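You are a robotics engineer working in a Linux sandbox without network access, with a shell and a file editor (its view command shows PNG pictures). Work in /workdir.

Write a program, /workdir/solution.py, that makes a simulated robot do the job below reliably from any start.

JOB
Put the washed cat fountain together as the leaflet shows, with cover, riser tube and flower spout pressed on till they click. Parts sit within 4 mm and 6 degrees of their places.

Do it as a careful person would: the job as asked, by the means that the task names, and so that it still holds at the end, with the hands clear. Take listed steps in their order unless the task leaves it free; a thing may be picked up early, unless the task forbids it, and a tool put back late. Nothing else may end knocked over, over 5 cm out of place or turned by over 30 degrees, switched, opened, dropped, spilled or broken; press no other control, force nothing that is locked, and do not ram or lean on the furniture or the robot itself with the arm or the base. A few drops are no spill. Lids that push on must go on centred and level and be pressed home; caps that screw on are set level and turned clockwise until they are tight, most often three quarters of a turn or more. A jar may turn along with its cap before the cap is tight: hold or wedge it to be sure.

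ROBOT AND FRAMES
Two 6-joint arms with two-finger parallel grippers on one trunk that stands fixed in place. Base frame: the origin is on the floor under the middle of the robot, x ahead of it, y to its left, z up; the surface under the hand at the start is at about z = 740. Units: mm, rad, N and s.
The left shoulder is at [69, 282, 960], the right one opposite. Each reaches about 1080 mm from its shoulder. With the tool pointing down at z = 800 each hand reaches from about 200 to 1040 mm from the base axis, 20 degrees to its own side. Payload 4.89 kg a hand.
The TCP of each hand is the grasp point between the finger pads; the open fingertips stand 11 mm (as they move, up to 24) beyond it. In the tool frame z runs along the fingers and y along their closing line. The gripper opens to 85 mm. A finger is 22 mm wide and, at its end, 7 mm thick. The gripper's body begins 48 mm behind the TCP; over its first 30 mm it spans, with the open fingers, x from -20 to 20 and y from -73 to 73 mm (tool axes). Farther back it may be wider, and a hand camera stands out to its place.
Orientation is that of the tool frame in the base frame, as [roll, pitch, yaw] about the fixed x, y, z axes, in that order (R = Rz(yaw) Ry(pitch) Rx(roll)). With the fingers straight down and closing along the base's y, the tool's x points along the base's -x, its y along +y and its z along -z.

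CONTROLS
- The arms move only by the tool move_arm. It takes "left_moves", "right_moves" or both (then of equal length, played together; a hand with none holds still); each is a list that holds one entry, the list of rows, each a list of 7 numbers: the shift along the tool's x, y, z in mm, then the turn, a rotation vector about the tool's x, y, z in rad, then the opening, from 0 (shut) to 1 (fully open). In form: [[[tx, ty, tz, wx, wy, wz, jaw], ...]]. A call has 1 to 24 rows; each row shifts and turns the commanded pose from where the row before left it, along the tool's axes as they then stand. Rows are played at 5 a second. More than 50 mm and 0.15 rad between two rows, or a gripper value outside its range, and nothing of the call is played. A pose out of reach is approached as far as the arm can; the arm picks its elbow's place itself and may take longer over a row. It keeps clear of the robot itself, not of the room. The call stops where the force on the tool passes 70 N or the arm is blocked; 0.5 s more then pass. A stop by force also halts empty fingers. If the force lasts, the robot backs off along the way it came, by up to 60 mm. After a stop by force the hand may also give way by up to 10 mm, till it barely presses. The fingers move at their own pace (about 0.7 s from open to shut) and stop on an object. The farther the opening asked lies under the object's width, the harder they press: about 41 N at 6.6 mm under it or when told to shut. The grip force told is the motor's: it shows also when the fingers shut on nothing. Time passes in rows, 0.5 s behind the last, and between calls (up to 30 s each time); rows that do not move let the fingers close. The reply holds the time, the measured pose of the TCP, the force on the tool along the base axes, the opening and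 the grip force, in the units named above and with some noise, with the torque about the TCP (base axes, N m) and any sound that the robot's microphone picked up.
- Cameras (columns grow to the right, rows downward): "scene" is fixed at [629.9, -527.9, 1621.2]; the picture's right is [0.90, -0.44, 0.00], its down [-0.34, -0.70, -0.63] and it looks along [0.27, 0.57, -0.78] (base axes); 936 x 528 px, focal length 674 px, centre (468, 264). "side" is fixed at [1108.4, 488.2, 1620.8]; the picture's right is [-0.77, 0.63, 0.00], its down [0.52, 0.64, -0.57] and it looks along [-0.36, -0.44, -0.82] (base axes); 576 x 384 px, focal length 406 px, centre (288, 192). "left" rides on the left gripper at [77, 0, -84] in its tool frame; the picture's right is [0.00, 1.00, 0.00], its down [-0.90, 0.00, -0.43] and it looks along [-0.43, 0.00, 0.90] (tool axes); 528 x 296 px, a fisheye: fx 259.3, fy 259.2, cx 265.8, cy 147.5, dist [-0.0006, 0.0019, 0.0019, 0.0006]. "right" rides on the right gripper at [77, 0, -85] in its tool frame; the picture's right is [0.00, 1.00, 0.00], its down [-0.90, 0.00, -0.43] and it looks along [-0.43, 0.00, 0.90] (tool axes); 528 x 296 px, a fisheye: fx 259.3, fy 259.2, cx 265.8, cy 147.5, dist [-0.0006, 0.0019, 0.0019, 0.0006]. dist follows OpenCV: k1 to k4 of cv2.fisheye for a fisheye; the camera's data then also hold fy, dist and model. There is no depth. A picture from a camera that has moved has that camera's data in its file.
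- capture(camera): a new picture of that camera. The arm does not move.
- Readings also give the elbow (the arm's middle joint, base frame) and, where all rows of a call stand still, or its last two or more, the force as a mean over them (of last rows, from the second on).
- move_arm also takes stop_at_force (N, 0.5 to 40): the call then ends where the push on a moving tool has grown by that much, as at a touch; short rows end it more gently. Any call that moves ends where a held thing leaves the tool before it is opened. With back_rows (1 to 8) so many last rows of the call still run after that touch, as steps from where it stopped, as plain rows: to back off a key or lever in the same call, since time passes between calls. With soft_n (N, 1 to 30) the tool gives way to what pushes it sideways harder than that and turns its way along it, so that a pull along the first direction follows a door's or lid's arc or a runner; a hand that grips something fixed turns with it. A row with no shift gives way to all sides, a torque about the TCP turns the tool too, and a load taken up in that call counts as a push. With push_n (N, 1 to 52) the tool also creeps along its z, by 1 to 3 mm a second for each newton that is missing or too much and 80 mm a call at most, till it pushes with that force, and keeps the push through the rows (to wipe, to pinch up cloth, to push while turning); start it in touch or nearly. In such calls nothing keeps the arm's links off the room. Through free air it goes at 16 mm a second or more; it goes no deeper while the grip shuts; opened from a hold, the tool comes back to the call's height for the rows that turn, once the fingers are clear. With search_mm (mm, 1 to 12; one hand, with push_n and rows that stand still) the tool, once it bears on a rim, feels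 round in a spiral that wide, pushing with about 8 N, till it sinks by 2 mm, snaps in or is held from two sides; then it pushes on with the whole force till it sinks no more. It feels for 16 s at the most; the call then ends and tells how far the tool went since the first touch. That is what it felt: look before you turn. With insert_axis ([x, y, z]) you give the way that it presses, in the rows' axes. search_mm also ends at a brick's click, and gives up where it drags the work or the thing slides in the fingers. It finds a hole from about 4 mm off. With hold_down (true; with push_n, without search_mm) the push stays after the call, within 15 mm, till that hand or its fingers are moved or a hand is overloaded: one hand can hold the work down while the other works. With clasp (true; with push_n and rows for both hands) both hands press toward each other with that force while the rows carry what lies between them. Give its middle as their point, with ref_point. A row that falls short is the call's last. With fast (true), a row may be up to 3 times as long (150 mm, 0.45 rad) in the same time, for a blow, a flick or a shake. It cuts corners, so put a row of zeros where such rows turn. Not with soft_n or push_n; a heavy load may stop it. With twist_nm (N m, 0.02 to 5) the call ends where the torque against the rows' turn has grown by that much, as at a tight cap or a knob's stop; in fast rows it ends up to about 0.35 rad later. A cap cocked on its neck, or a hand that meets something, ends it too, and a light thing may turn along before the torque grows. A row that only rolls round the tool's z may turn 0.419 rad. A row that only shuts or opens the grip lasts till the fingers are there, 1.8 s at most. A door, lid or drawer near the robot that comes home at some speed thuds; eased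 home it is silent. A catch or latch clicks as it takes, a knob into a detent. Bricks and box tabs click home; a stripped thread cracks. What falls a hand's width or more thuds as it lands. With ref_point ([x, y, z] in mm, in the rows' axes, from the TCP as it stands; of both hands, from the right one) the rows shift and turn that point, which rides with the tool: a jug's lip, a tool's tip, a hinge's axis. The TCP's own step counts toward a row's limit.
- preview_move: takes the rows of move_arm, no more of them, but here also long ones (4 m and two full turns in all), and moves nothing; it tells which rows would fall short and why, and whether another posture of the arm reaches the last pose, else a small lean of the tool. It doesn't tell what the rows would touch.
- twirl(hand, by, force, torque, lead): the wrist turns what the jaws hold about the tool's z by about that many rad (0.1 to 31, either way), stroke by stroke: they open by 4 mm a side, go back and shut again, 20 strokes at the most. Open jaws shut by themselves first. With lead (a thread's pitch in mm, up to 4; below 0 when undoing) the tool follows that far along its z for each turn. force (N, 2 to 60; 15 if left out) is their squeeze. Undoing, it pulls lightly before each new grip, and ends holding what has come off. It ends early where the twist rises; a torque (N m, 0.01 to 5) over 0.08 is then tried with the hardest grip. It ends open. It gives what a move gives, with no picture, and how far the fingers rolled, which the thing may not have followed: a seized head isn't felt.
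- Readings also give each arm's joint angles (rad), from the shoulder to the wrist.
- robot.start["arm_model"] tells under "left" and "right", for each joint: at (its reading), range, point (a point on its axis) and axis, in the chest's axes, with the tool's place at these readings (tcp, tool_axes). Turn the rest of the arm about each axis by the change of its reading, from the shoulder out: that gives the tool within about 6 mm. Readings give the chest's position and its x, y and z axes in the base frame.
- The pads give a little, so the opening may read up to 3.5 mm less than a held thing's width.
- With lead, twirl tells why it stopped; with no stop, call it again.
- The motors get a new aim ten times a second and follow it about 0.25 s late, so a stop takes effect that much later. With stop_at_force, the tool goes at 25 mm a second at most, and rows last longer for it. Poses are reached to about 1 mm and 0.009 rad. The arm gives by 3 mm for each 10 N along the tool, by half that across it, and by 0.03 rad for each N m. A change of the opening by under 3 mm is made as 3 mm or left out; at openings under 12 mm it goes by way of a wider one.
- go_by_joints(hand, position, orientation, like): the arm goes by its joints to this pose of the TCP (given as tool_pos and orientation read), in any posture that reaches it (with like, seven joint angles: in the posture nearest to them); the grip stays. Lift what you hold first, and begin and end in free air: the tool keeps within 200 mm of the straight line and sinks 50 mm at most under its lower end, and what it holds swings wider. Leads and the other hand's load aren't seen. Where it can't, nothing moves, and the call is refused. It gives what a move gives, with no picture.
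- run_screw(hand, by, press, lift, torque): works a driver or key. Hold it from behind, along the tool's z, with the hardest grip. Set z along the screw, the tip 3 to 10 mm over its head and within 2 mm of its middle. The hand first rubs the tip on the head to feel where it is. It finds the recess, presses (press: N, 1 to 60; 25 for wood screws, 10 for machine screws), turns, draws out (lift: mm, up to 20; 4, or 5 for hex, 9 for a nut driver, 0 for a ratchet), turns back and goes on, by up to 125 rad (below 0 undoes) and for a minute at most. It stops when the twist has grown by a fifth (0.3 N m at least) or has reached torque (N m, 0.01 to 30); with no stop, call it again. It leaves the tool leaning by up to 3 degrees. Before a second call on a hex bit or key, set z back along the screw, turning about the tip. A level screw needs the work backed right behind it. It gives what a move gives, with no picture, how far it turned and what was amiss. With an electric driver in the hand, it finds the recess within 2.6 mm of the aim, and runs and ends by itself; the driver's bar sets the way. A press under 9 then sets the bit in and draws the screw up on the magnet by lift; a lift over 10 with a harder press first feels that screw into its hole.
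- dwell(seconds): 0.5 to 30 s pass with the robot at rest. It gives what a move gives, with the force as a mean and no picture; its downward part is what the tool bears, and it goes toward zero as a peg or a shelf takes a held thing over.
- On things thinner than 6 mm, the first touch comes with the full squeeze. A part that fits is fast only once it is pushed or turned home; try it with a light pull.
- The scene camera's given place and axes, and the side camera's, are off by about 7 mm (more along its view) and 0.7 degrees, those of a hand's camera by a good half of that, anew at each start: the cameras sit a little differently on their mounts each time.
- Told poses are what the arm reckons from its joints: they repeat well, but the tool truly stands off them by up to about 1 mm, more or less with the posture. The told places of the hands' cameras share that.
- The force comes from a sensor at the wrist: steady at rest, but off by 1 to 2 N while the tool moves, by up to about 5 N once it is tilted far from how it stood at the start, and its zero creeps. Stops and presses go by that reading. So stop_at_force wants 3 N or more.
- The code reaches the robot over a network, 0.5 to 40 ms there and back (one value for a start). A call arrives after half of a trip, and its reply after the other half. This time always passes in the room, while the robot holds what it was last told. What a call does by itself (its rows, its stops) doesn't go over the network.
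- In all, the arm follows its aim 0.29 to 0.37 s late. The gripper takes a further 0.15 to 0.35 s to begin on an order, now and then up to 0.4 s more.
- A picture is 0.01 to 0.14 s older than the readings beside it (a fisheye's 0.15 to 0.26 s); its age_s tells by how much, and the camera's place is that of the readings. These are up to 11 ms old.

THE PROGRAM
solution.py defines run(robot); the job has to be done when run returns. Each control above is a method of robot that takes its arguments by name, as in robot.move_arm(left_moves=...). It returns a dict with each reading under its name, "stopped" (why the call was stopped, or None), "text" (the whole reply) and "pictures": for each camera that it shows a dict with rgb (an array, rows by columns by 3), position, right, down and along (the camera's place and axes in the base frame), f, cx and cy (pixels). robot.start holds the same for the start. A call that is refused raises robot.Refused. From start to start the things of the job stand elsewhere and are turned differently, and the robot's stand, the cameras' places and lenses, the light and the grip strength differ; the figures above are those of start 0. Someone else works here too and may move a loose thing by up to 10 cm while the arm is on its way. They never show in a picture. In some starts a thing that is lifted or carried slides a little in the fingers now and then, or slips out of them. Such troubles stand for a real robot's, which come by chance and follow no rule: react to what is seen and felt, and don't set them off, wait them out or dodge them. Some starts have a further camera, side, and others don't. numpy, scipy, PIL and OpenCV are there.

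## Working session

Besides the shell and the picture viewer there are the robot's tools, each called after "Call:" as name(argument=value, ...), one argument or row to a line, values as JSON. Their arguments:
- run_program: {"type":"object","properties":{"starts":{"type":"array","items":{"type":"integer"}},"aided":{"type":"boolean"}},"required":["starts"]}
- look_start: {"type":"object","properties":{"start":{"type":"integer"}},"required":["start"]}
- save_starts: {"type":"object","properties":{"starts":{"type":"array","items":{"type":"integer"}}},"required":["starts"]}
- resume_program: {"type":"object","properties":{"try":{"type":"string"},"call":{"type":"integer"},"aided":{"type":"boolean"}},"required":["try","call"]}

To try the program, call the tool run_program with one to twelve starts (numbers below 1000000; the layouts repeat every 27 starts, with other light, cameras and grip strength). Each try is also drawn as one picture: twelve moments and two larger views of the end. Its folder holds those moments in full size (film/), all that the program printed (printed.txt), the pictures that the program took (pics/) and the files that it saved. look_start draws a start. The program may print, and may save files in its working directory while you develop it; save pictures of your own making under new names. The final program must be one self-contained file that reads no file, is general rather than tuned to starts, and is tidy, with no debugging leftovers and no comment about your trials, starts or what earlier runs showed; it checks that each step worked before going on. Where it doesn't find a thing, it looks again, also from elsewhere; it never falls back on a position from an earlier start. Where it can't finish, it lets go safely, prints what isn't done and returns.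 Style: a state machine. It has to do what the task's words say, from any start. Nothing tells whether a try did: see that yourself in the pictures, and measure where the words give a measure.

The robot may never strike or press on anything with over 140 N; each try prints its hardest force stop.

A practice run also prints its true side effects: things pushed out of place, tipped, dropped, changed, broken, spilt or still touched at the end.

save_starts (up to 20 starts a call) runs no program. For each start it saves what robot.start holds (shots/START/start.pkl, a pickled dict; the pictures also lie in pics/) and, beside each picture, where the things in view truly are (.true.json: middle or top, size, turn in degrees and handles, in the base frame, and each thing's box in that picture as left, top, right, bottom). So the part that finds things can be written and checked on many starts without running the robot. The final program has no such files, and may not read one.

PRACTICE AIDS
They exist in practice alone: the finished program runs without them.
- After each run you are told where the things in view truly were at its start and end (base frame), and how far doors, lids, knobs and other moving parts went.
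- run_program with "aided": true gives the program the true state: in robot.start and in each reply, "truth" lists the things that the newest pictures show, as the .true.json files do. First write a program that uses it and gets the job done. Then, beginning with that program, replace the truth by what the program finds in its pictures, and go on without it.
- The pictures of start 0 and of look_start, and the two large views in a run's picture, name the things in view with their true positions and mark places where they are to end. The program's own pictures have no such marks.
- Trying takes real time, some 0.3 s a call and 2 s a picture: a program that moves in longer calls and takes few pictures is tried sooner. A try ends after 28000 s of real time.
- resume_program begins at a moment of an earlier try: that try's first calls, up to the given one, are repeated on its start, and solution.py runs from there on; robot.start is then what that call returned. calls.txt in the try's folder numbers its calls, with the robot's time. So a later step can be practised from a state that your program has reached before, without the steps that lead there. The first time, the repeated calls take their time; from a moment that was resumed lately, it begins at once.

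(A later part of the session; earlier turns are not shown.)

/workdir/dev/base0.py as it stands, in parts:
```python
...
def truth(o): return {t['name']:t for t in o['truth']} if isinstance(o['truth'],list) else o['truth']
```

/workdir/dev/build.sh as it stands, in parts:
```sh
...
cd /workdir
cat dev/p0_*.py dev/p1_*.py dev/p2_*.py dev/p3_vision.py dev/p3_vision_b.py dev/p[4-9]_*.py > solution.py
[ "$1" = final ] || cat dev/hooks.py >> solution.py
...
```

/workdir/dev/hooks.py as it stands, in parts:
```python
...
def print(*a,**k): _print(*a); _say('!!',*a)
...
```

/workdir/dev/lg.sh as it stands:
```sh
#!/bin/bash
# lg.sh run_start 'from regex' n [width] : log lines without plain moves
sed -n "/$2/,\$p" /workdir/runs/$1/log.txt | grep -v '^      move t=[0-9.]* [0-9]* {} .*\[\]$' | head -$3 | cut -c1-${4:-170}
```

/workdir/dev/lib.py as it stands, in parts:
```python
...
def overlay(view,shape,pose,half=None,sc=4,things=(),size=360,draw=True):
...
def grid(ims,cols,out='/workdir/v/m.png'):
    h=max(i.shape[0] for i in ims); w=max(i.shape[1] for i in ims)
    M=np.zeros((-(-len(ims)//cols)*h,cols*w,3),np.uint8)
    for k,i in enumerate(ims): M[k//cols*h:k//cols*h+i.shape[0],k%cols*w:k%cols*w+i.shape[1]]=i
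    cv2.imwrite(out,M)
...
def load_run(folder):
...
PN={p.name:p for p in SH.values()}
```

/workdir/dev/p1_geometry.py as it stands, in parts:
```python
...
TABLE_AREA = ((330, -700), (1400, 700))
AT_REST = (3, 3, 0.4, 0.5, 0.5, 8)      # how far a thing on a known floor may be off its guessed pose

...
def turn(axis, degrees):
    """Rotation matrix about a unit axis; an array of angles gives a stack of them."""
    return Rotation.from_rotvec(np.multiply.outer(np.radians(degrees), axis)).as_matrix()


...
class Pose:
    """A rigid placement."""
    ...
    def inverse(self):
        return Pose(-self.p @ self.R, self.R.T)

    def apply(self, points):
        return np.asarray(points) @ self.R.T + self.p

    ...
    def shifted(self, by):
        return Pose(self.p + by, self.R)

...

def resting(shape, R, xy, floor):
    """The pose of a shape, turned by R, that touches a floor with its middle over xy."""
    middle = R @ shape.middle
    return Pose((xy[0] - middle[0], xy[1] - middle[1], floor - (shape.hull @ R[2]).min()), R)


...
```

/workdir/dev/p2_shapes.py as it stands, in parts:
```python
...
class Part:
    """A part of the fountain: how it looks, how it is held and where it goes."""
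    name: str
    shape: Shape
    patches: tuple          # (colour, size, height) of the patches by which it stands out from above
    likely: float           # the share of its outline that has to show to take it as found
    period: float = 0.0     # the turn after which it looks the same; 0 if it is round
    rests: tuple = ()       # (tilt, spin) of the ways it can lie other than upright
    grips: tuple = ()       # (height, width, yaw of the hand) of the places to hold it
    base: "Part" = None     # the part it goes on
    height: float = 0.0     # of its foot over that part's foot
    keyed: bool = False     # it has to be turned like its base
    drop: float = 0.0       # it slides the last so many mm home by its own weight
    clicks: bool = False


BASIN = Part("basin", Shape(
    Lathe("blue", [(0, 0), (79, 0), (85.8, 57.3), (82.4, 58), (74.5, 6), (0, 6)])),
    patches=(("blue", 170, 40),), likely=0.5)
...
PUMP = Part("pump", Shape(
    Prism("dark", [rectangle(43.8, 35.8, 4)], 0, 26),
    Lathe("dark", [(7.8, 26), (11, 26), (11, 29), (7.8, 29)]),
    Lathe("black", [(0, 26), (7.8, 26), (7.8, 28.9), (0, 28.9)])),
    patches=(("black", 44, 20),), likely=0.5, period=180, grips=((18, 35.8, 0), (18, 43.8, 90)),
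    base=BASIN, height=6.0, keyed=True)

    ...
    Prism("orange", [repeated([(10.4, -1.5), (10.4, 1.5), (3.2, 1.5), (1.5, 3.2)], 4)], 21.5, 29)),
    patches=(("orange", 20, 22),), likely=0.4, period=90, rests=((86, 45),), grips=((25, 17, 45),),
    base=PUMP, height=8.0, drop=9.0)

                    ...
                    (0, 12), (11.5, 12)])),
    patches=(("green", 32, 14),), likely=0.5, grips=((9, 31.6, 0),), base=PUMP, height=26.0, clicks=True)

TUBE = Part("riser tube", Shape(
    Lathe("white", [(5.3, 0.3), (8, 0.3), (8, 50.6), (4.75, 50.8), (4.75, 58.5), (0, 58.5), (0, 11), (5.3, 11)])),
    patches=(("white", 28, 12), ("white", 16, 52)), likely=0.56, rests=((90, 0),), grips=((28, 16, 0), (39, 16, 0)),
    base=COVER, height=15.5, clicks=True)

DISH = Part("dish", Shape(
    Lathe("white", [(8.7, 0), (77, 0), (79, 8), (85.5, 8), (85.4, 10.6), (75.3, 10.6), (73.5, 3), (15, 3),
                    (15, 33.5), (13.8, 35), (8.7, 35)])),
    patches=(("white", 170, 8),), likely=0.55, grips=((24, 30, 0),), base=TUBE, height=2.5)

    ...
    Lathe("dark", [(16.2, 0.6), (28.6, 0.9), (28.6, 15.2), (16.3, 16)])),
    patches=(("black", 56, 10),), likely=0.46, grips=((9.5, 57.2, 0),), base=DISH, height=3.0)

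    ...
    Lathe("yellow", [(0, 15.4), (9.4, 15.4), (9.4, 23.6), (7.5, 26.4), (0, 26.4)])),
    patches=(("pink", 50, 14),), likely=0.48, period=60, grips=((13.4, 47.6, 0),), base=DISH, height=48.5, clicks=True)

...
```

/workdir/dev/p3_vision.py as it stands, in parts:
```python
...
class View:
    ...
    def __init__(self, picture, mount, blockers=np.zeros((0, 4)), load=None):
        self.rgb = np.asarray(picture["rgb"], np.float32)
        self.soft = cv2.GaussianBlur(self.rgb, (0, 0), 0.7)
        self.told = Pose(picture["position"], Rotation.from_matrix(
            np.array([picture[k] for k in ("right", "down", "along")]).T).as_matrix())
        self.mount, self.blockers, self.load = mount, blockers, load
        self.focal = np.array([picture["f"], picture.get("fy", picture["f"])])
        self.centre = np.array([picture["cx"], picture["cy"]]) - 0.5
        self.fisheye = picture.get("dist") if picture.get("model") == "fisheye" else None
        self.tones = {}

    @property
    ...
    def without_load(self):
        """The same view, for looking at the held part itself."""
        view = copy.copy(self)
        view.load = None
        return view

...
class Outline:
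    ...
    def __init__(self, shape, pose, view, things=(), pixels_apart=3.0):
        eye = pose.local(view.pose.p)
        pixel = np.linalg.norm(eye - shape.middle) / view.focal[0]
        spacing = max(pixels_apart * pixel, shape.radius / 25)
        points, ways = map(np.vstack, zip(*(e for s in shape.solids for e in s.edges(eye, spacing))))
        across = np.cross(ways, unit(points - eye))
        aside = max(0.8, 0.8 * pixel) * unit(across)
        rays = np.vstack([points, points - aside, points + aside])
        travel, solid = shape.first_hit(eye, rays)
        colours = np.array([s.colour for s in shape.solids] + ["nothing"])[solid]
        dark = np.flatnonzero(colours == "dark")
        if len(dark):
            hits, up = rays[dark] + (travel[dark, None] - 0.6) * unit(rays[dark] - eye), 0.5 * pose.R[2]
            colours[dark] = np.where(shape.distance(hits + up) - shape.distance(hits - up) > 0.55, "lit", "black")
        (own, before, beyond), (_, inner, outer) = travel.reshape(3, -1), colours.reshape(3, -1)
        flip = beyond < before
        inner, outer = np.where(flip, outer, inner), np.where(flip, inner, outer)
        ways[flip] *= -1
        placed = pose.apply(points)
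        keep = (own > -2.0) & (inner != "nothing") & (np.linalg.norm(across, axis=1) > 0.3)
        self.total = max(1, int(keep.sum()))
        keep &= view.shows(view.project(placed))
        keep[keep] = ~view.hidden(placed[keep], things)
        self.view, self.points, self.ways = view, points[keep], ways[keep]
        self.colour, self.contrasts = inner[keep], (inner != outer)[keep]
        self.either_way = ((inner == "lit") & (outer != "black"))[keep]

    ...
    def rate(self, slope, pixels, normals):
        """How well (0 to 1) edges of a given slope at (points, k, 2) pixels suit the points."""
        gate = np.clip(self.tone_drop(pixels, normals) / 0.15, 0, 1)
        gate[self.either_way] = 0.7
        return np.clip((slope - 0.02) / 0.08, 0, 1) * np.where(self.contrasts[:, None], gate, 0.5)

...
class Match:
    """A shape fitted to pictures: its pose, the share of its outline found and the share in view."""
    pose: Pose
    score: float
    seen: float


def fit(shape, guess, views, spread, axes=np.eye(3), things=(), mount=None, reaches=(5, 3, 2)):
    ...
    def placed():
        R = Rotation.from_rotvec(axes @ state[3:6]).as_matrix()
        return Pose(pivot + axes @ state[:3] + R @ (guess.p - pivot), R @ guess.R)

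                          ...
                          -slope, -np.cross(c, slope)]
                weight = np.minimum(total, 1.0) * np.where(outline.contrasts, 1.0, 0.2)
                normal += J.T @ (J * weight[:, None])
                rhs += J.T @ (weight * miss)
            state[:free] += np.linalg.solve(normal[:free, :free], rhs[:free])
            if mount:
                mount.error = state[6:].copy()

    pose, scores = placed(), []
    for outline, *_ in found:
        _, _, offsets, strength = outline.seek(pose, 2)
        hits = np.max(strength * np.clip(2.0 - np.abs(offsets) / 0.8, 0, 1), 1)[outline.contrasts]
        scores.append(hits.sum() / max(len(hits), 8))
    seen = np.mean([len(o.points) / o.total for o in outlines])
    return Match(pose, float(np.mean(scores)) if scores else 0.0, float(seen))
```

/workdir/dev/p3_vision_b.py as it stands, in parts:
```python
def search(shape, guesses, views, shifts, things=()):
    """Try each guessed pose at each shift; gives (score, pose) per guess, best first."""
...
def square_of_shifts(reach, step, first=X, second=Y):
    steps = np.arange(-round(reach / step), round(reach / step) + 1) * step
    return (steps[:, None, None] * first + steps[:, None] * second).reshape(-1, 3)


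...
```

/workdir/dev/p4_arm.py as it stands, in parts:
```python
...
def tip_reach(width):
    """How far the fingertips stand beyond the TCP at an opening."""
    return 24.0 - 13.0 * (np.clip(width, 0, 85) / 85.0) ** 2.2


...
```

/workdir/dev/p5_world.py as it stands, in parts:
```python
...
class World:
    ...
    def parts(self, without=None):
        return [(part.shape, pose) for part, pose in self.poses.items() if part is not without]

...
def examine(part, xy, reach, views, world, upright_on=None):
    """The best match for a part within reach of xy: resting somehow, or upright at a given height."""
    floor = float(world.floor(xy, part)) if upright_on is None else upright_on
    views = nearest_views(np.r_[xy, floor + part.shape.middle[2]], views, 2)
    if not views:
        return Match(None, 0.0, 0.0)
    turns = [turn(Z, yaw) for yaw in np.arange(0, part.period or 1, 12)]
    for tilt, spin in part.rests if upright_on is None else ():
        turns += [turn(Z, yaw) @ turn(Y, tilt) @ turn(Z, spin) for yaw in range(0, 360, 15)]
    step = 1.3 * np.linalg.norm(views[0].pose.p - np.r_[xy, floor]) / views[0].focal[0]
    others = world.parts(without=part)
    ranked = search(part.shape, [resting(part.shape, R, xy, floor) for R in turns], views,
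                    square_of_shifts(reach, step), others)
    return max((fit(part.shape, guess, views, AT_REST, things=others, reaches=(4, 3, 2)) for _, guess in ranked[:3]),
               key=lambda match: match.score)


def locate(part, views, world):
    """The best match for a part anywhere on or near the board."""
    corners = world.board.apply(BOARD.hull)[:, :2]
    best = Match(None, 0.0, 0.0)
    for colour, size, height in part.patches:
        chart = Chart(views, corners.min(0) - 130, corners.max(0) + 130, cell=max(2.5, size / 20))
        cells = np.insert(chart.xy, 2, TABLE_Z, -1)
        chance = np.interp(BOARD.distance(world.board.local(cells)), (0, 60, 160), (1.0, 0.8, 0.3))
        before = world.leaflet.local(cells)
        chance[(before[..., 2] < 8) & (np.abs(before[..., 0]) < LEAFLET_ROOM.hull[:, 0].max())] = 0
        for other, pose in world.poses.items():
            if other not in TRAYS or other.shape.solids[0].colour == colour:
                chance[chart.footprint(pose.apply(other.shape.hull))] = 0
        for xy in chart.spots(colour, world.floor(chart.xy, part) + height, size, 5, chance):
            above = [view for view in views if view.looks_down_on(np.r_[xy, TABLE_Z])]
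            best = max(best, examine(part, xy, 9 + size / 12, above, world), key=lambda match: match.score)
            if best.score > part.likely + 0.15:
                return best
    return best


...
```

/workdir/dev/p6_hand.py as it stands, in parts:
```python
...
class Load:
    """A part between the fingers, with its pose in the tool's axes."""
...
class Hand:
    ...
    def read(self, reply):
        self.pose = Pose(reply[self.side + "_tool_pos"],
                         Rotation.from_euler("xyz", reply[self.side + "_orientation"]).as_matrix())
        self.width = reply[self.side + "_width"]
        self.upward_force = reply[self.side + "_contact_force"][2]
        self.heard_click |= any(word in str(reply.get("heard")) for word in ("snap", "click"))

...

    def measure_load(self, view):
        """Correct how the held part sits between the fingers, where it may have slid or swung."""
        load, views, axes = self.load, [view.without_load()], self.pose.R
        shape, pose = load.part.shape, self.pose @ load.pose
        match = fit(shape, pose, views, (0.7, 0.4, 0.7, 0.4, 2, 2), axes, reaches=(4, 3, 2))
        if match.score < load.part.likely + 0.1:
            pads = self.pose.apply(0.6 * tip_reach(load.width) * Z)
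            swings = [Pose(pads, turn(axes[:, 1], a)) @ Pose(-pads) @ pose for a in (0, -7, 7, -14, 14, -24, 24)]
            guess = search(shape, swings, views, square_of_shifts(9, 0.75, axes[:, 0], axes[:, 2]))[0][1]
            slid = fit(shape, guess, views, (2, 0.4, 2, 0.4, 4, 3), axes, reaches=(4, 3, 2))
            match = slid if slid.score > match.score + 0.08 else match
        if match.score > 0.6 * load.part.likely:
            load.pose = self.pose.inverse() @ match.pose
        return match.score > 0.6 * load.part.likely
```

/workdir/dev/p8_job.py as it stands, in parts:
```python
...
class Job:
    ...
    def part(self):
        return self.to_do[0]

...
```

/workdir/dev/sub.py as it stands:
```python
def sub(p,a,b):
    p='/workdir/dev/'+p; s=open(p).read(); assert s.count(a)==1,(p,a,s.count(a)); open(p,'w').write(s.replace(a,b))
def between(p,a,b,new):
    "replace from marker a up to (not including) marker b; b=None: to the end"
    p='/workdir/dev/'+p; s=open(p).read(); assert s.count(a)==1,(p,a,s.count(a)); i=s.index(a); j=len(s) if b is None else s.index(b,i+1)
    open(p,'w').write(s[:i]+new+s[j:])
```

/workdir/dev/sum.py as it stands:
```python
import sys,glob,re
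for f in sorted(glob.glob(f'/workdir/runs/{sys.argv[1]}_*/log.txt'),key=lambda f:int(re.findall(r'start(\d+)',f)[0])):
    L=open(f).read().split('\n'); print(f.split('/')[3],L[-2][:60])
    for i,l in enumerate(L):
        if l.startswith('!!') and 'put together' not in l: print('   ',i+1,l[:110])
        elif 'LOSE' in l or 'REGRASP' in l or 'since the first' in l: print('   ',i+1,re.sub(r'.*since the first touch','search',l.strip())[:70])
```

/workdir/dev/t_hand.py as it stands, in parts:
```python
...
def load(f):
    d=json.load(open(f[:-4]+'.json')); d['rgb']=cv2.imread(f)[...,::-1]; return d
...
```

```bash
cd /workdir
dev/lg.sh 016_start1 '^CARRY .riser' 22; echo; dev/lg.sh 016_start6 '^CHOOSE .riser' 60 190 | grep -v "^    examine.*basin" | tail -42
```

```text
CARRY [riser tube] t=202 real 315 left [829.5 246.8 874.5 -29.8  -0.1]
    in hand True shift [-4.3  0.4  7.2] turn [ 0.  -2.8  0. ] ERR [ 2.5 -0.8 -8.1] tilt 0
    examine [32, 33] basin 0.97 seen 0.77 at [727.7 -70.4 749.8] tilt 0.4 yaw 0 ERR [-0.4 -0.  -0.2] tilt 0
    examine [32, 33] cover 0.94 seen 0.93 at [727.7 -70.1 782.1] tilt 0.1 yaw 0 ERR [-0.3 -0.1 -0.2] tilt 0
INSERT [riser tube] t=207 real 324 left [727.1 -69.5 869.  -29.8  -0.2]
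      move t=210.3 5 {'stop_at_force': 4.0} p [725.4 -70.1 852. ] F [0.6 0.4 0.3] w 15.6 ['stopped in row 5 (left hand): the force on the tool changed ']
      move t=212.1 6 {'push_n': 13.6} p [725.6 -70.  851.9] F [-2.5  0.4 14.8] w 15.6 []
      move t=213.7 5 {'push_n': 1.1} p [725.8 -69.6 852. ] F [0.5 0.  1.9] w 15.6 []
VERIFY [riser tube] t=216 real 343 left [725.7 -69.8 918.  -29.8  -3. ]
    examine [34] basin 0.97 seen 0.88 at [727.5 -70.4 749.5] tilt 0.3 yaw -0 ERR [-0.3 -0.1 -0.5] tilt 0
    examine [34] riser tube 0.22 seen 1.00 at [720.9 -72.2 797. ] tilt 0.0 yaw -0 ERR [ 27.9 -22.2  46.3] tilt 136
    examine [35] riser tube 0.16 seen 1.00 at [730.3 -77.4 797. ] tilt 0.1 yaw 0 ERR [ 37.2 -27.3  46.4] tilt 136
    examine [36] riser tube 0.24 seen 0.94 at [722.2 -66.2 797. ] tilt 0.2 yaw 0 ERR [ 29.3 -16.3  46.4] tilt 136
!! verify: the riser tube doesn't sit in its place
RECOVER [riser tube] t=227 real 356 left [ 723.7  -72.8  900.5 -150.     0.3]
    LOSE riser tube
FIND [riser tube] t=231 real 359 left [ 722.8  -73.4  920.7 -150.     0. ]
    examine [37] riser tube 0.21 seen 0.92 at [720.2 -67.4 797. ] tilt 0.0 yaw -0 ERR [ 27.2 -17.5  46.4] tilt 136
    examine [37] riser tube 0.61 seen 0.80 at [702.6 -89.2 763.5] tilt 90.0 yaw -62 ERR [ -2.1 -13.6 -16.5] tilt 136
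    examine [37] riser tube none
    examine [37] riser tube 0.27 seen 0.90 at [ 985.8 -200.9  757.6] tilt 90.0 yaw 120 ERR [ 306.1 -175.6  -22.4] tilt 136
    examine [37] riser tube 0.20 seen 1.00 at [ 966.2 -180.3  749.3] tilt 0.0 yaw -0 ERR [ 273.2 -130.2   -1.3] tilt 136

    examine [34] riser tube 0.76 seen 1.00 at [904.6 249.6 757.8] tilt 90.0 yaw 138 ERR [-4.5  3.6 -0.2] tilt 90
CHOOSE [riser tube] t=261 real 432 left [890.6 261.3 856.1 142.2  15.4]
    plan left grasp [ 39.   16.  360.   67.5   3. ] pick [867.8 278.7 776.9 141.7 -22.5] cost 4.5 
APPROACH [riser tube] t=261 real 434 left [890.6 261.3 856.1 142.2  15.4]
    examine [35] riser tube 0.96 seen 1.00 at [863.3 282.  757.8] tilt 90.0 yaw 138 ERR [-1.6  2.1 -0.2] tilt 90
CHOOSE [riser tube] t=265 real 439 left [867.3 278.7 856.7 141.5 -22.5]
    plan left grasp [  28.   16. -180.  -75.    3.] pick [889.5 261.4 777.7 141.9  15. ] cost 5.8 
APPROACH [riser tube] t=265 real 442 left [867.3 278.7 856.7 141.5 -22.5]
    examine [36] riser tube 0.84 seen 1.00 at [863.4 282.3 757.6] tilt 90.0 yaw -42 ERR [-1.5  2.4 -0.4] tilt 90
      move t=274.4 14 {'stop_at_force': 5.0} p [889.8 262.2 796.1] F [ 1.1 -1.   0.1] w 28.8 []
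    examine [37] riser tube 0.83 seen 1.00 at [863.8 281.7 757.8] tilt 90.0 yaw 138 ERR [-1.1  1.7 -0.2] tilt 90
GRASP [riser tube] t=275 real 457 left [889.9 262.2 796.4 141.8  14.9]
      move t=280.0 5 {'stop_at_force': 5.0} p [889.8 261.2 778.7] F [ 0.1 -0.7 -0.1] w 28.8 []
    width 15.7
CARRY [riser tube] t=283 real 466 left [889.6 261.2 858.  142.2  15.4]
    in hand True shift [0.8 0.5 1.3] turn [-0.1  1.5 -0.5] ERR [-0.7  1.6  1.4] tilt 1
    examine [38, 39] cover 0.72 seen 0.27 at [744.1  27.  780.7] tilt 0.0 yaw -0 ERR [ 0.1 -0.  -1.6] tilt 0
INSERT [riser tube] t=292 real 482 left [741.   47.9 856.9  99.5 -74.8]
      move t=295.8 7 {'stop_at_force': 4.0} p [741.1  47.8 841.9] F [-2.7 -0.4 -1. ] w 15.7 ['stopped in row 6 (left hand): the force on the tool changed ']
      move t=297.6 6 {'push_n': 7.0} p [741.   48.5 840.5] F [-3.1  0.9  6.9] w 15.7 []
      move t=300.2 6 {'push_n': 9.0, 'search_mm': 5} p [740.8  48.7 833.9] F [-2.1  0.6  0.6] w 15.7 ['the left tool went since the first touch: [-0.1, -0.1, -6.6]', 'stopped in row 6 (left 
!! insert: the riser tube stays 4 mm over its place
RECOVER [riser tube] t=300 real 498 left [740.8  48.7 833.9  99.3 -73.5]
CARRY [riser tube] t=302 real 500 left [741.   48.4 919.7  99.2 -73.4]
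    in hand True shift [ 0.   0.1 -0.2] turn [-0.  -0.4 -0.1] ERR [-1.   1.9  2.1] tilt 2
    examine [40, 41] cover 0.82 seen 0.27 at [743.7  26.1 780.6] tilt 0.0 yaw -0 ERR [-1.2 -0.9 -1.7] tilt 0
INSERT [riser tube] t=305 real 508 left [741.   47.9 857.1  99.4 -73.1]
      move t=308.5 7 {'stop_at_force': 4.0} p [740.6  47.2 841.9] F [-2.1  0.8 -0.4] w 15.7 ['stopped in row 6 (left hand): the force on the tool changed ']
      move t=310.3 6 {'push_n': 6.8} p [740.7  48.1 834.9] F [-2.1  0.6 -0.5] w 15.7 []
      move t=327.6 6 {'push_n': 8.8, 'search_mm': 5} p [739.4  43.9 833.7] F [0. 2. 7.] w 15.7 ['the left tool went since the first touch: [-1.2, -4.5, -0.2]']
!! insert: the riser tube stays 4 mm over its place
RECOVER [riser tube] t=328 real 567 left [739.4  43.9 833.7 100.8 -73.6]
CARRY [riser tube] t=329 real 571 left [738.5  42.6 916.5 100.9 -73.3]
    in hand True shift [-1.7 -0.2 -2.2] turn [ 0.  -2.2  0.1] ERR [-0.3  3.2  3.1] tilt 4
    examine [42, 43] cover 0.79 seen 0.25 at [744.6  26.6 780.5] tilt 0.0 yaw -0 ERR [ 0.6 -0.4 -1.8] tilt 0
INSERT [riser tube] t=332 real 578 left [741.2  47.5 857.1 100.9 -73.3]
      move t=335.8 7 {'stop_at_force': 4.0} p [740.8  46.  843.3] F [-2.5  0.3 -0.8] w 15.7 ['stopped in row 6 (left hand): the force on the tool changed ']
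      move t=337.6 6 {'push_n': 6.6} p [740.9  46.4 834.8] F [-3.7  1.8  7.1] w 15.7 []
      move t=354.5 6 {'push_n': 8.6, 'search_mm': 5} p [735.6  44.8 836.1] F [ 4.5  1.9 10.1] w 15.7 ['the left tool went since the first touch: [-5.3, -1.5, 1.4]']
!! insert: the riser tube stays 7 mm over its place
RECOVER [riser tube] t=354 real 636 left [735.6  44.8 836.1 102.  -76.3]
CARRY [riser tube] t=356 real 640 left [734.6  43.2 916.  101.7 -75.9]
```

```bash
cd /workdir && dev/lg.sh 016_start7 '^CARRY .riser' 34 | tail -28; echo; dev/lg.sh 016_start2 '^GRASP' 26; echo;  dev/lg.sh 016_start0 '^CARRY' 22 190
```

```text
      move t=289.4 6 {'push_n': 14.4} p [787.9  -3.6 835.2] F [-0.3 -4.7 13.4] w 16.1 []
      move t=291.0 5 {'push_n': 1.9} p [787.9  -3.9 836.1] F [-0.2 -4.7  2. ] w 16.1 []
VERIFY [riser tube] t=294 real 449 left [788.4  -3.  915.4 -20.9  66.3]
    examine [39] basin none
    examine [39] riser tube 0.66 seen 0.83 at [803.7  -9.8 797.6] tilt 0.1 yaw -0 ERR [-0.3  1.2 -1. ] tilt 0
CONFIRM [riser tube] t=294 real 450 left [788.4  -3.  915.4 -20.9  66.3]
PRESS [riser tube] t=294 real 450 left [788.4  -3.  915.4 -20.9  66.3]
      move t=299.2 3 {'stop_at_force': 5.0} p [803.9  -9.8 882.2] F [-0.4 -0.1  1.4] w 0.0 ['stopped in row 3 (left hand): the force on the tool changed ']
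      move t=301.4 8 {'push_n': 34.1} p [805.1 -10.9 880.4] F [-1.8  1.1 34.4] w 0.0 ['heard: snap']
      move t=303.0 5 {'push_n': 1.6} p [804.1 -10.3 880.9] F [-0.2 -0.1  2.5] w 0.0 []
VERIFY [riser tube] t=306 real 470 left [804.2  -9.4 924.6 -15.4   0. ]
    examine [40] basin 1.00 seen 0.97 at [804.4 -10.  749.8] tilt 0.2 yaw 0 ERR [ 0.2  0.1 -0.2] tilt 0
    examine [40] riser tube 0.99 seen 0.94 at [804.7 -10.4 797. ] tilt 0.2 yaw -0 ERR [ 0.7  0.6 -0.6] tilt 0
    examine [41] riser tube 0.99 seen 0.94 at [804.9 -10.3 797. ] tilt 0.1 yaw 0 ERR [ 1.   0.7 -0.6] tilt 0
    examine [42] riser tube 0.99 seen 1.00 at [805.  -10.5 797. ] tilt 0.1 yaw 0 ERR [ 1.   0.5 -0.6] tilt 0
!! verify: the riser tube doesn't sit in its place
RECOVER [riser tube] t=317 real 483 left [801.3  -2.  899.5 104.9  -0.2]
    LOSE riser tube
FIND [riser tube] t=320 real 485 left [800.7  -1.8 919.9 104.9  -0.2]
    examine [43] riser tube 0.99 seen 0.96 at [804.9 -10.7 796.9] tilt 0.2 yaw 0 ERR [ 0.9  0.4 -0.7] tilt 0
    examine [43] riser tube 0.57 seen 0.41 at [807.3 -13.7 763.8] tilt 90.0 yaw -148 ERR [ 26.7  12.4 -63.2] tilt 0
    examine [43] riser tube 0.68 seen 0.32 at [853.4  17.2 763.8] tilt 90.0 yaw -164 ERR [ 21.7  20.9 -63.2] tilt 0
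    examine [43] riser tube 0.01 seen 1.00 at [645.2 242.1 748. ] tilt 90.0 yaw 163 ERR [-131.4  245.1  -79. ] tilt 0
    examine [43] riser tube 0.67 seen 0.32 at [853.1  18.  763.8] tilt 90.0 yaw -154 ERR [ 22.5  19.4 -63.2] tilt 0
    examine [43] riser tube 0.47 seen 1.00 at [1042.5  147.9  757.6] tilt 90.0 yaw 91 ERR [239.2 129.6 -69.4] tilt 0
    examine [43] riser tube 0.72 seen 0.31 at [853.5  17.1 763.8] tilt 90.0 yaw -165 ERR [ 21.5  21.6 -63.2] tilt 0
CHOOSE [riser tube] t=323 real 490 left [784.6 -22.7 946.6  29.8   0.3]
!! choose: there is no way to take the riser tube

GRASP [pump] t=105 real 152 right [758.9  66.1 803.4 -14.5   0.1]
      move t=110.6 5 {'stop_at_force': 5.0} p [758.1  66.7 781. ] F [0.6 0.1 0.7] w 57.3 []
      move t=114.3 5 {} p [758.4  66.5 861.7] F [ 0.4  0.2 -0.4] w 32.6 ['stopped in row 5 (right hand): the held thing left the tool; the commanded pose is now the measu
!! grasp: the pump left the fingers
RECOVER [pump] t=114 real 163 right [758.4  66.5 861.7 -14.5   0.6]
    LOSE pump
FIND [pump] t=118 real 167 right [758.5  66.6 920.  -14.5   0.6]
    examine [16] pump 0.22 seen 1.00 at [738.7 -87.4 755.6] tilt 0.0 yaw 107 ERR [ -89.3 -161.4    6.1] tilt 180 dyaw 1
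    examine [16] pump 0.50 seen 1.00 at [830.7  71.9 749.6] tilt 0.1 yaw 106 ERR [ 2.7 -2.1  0.1] tilt 180 dyaw 0
    examine [16] pump 0.50 seen 1.00 at [830.7  72.  749.6] tilt 0.1 yaw 105 ERR [ 2.7 -2.   0.1] tilt 180 dyaw -1
    examine [16] pump 0.50 seen 1.00 at [830.7  71.9 749.6] tilt 0.1 yaw 106 ERR [ 2.7 -2.1  0.1] tilt 180 dyaw -0
    examine [16] pump 0.40 seen 0.77 at [ 814.9 -206.6  749.6] tilt 0.0 yaw 27 ERR [ -13.1 -280.6    0.1] tilt 180 dyaw -79
    examine [16] pump 0.23 seen 1.00 at [808.5  52.7 749.6] tilt 0.0 yaw 157 ERR [-19.5 -21.3   0.1] tilt 180 dyaw 51
CHOOSE [pump] t=119 real 173 right [735.3  72.8 947.1 -15.    0.2]
    plan left grasp [ 18.   43.8 270.    0.    7.5] pick [830.7  71.9 781.1  15.7   0.1] cost 0.6 
APPROACH [pump] t=119 real 173 right [735.3  72.8 947.1 -15.    0.2]
    examine [17] pump 0.45 seen 1.00 at [829.   73.5 749.9] tilt 0.3 yaw 104 ERR [ 0.9 -0.5  0.4] tilt 180 dyaw -2
    LOSE pump
FIND [pump] t=130 real 185 left [830.2  71.3 861.2  15.5   0.2]
    examine [17] pump none
    examine [17] pump 0.20 seen 0.87 at [ 798.3 -122.   755.6] tilt 0.0 yaw 21 ERR [ -29.7 -196.     6.1] tilt 180 dyaw -85
    examine [17] pump 0.28 seen 0.84 at [ 862.3 -182.8  749.6] tilt 0.0 yaw 122 ERR [  34.3 -256.8    0.1] tilt 180 dyaw 16
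    examine [17] pump 0.24 seen 0.94 at [862.1 -81.7 749.6] tilt 0.0 yaw 125 ERR [  34.1 -155.7    0.1] tilt 180 dyaw 19
    examine [17] pump 0.25 seen 0.93 at [ 880.9 -183.   749.7] tilt 0.1 yaw 26 ERR [  52.9 -257.     0.2] tilt 180 dyaw -80
    examine [17] pump 0.45 seen 1.00 at [829.   73.5 749.9] tilt 0.3 yaw 104 ERR [ 0.9 -0.5  0.4] tilt 180 dyaw -2
    examine [18] pump 0.23 seen 0.76 at [742.7 -88.  755.6] tilt 0.0 yaw 96 ERR [ -85.3 -162.     6.1] tilt 180 dyaw -10

CARRY [pump] t=97 real 137 left [695.2 229.8 862.  -76.3   0.8]
    in hand True shift [0.1 0.4 2.8] turn [ 0.1  0.6 -0. ] ERR [-0.   1.8 -0.4] tilt 2 dyaw -0
    examine [16, 17] basin 0.97 seen 0.75 at [737.2  46.7 749.5] tilt 0.7 yaw -0 ERR [ 0.6  1.3 -0.4] tilt 0
INSERT [pump] t=101 real 150 left [737.5  47.1 856.2 -93.3  -0.2]
      move t=107.9 16 {'stop_at_force': 4.0} p [736.9  46.8 795.7] F [0.1 0.  0.3] w 35.9 ['stopped in row 16 (left hand): the force on the tool changed']
      move t=109.8 6 {'push_n': 7.2} p [737.   46.9 795.6] F [-1.5  1.   5.9] w 35.9 []
      move t=114.8 6 {'push_n': 9.2, 'search_mm': 5} p [735.2  47.8 795.8] F [-0.4  1.   0.9] w 35.9 ['the left tool went since the first touch: [-1.8, 0.9, 0.0]', 'stopped in row 6 (left ha
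!! insert: the pump stays 5 mm over its place
RECOVER [pump] t=115 real 177 left [735.2  47.8 795.8 -93.1   1.2]
CARRY [pump] t=117 real 181 left [735.8  47.5 905.9 -93.1   1. ]
    in hand True shift [ 0.9 -0.1  3.3] turn [0.  1.1 0.3] ERR [0.7 1.9 0.4] tilt 2 dyaw 0
    examine [18, 19] basin 0.97 seen 0.75 at [736.1  47.1 749.5] tilt 0.7 yaw -0 ERR [ 0.5  1.7 -0.5] tilt 0
INSERT [pump] t=120 real 189 left [736.6  46.9 857.5 -92.6   0.6]
      move t=126.4 15 {'stop_at_force': 4.0} p [736.2  48.2 801.2] F [-1.1 -0.7 -1.5] w 35.9 ['stopped in row 15 (left hand): the force on the tool changed']
      move t=128.3 6 {'push_n': 6.5} p [736.   48.3 795.1] F [-2.3  0.5  5.4] w 35.9 []
      move t=130.2 6 {'push_n': 12.5} p [736.1  48.3 795. ] F [-3.5  1.4 11. ] w 35.9 []
      move t=131.8 5 {'push_n': 1.0} p [736.1  48.1 795.2] F [-0.6 -0.5  0.5] w 35.9 []
VERIFY [pump] t=135 real 215 left [736.6  48.  845.6 -92.1   2. ]
    examine [20] basin 0.97 seen 0.82 at [736.2  46.9 749.5] tilt 0.9 yaw -0 ERR [ 0.6  1.6 -0.5] tilt 0
    examine [20] pump 0.71 seen 1.00 at [736.3  47.1 755.5] tilt 0.5 yaw 88 ERR [ 0.4  1.2 -0.1] tilt 0 dyaw -0
CONFIRM [pump] t=135 real 217 left [736.6  48.  845.6 -92.1   2. ]
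CHOOSE [impeller] t=135 real 217 left [736.6  48.  845.6 -92.1   2. ]
```

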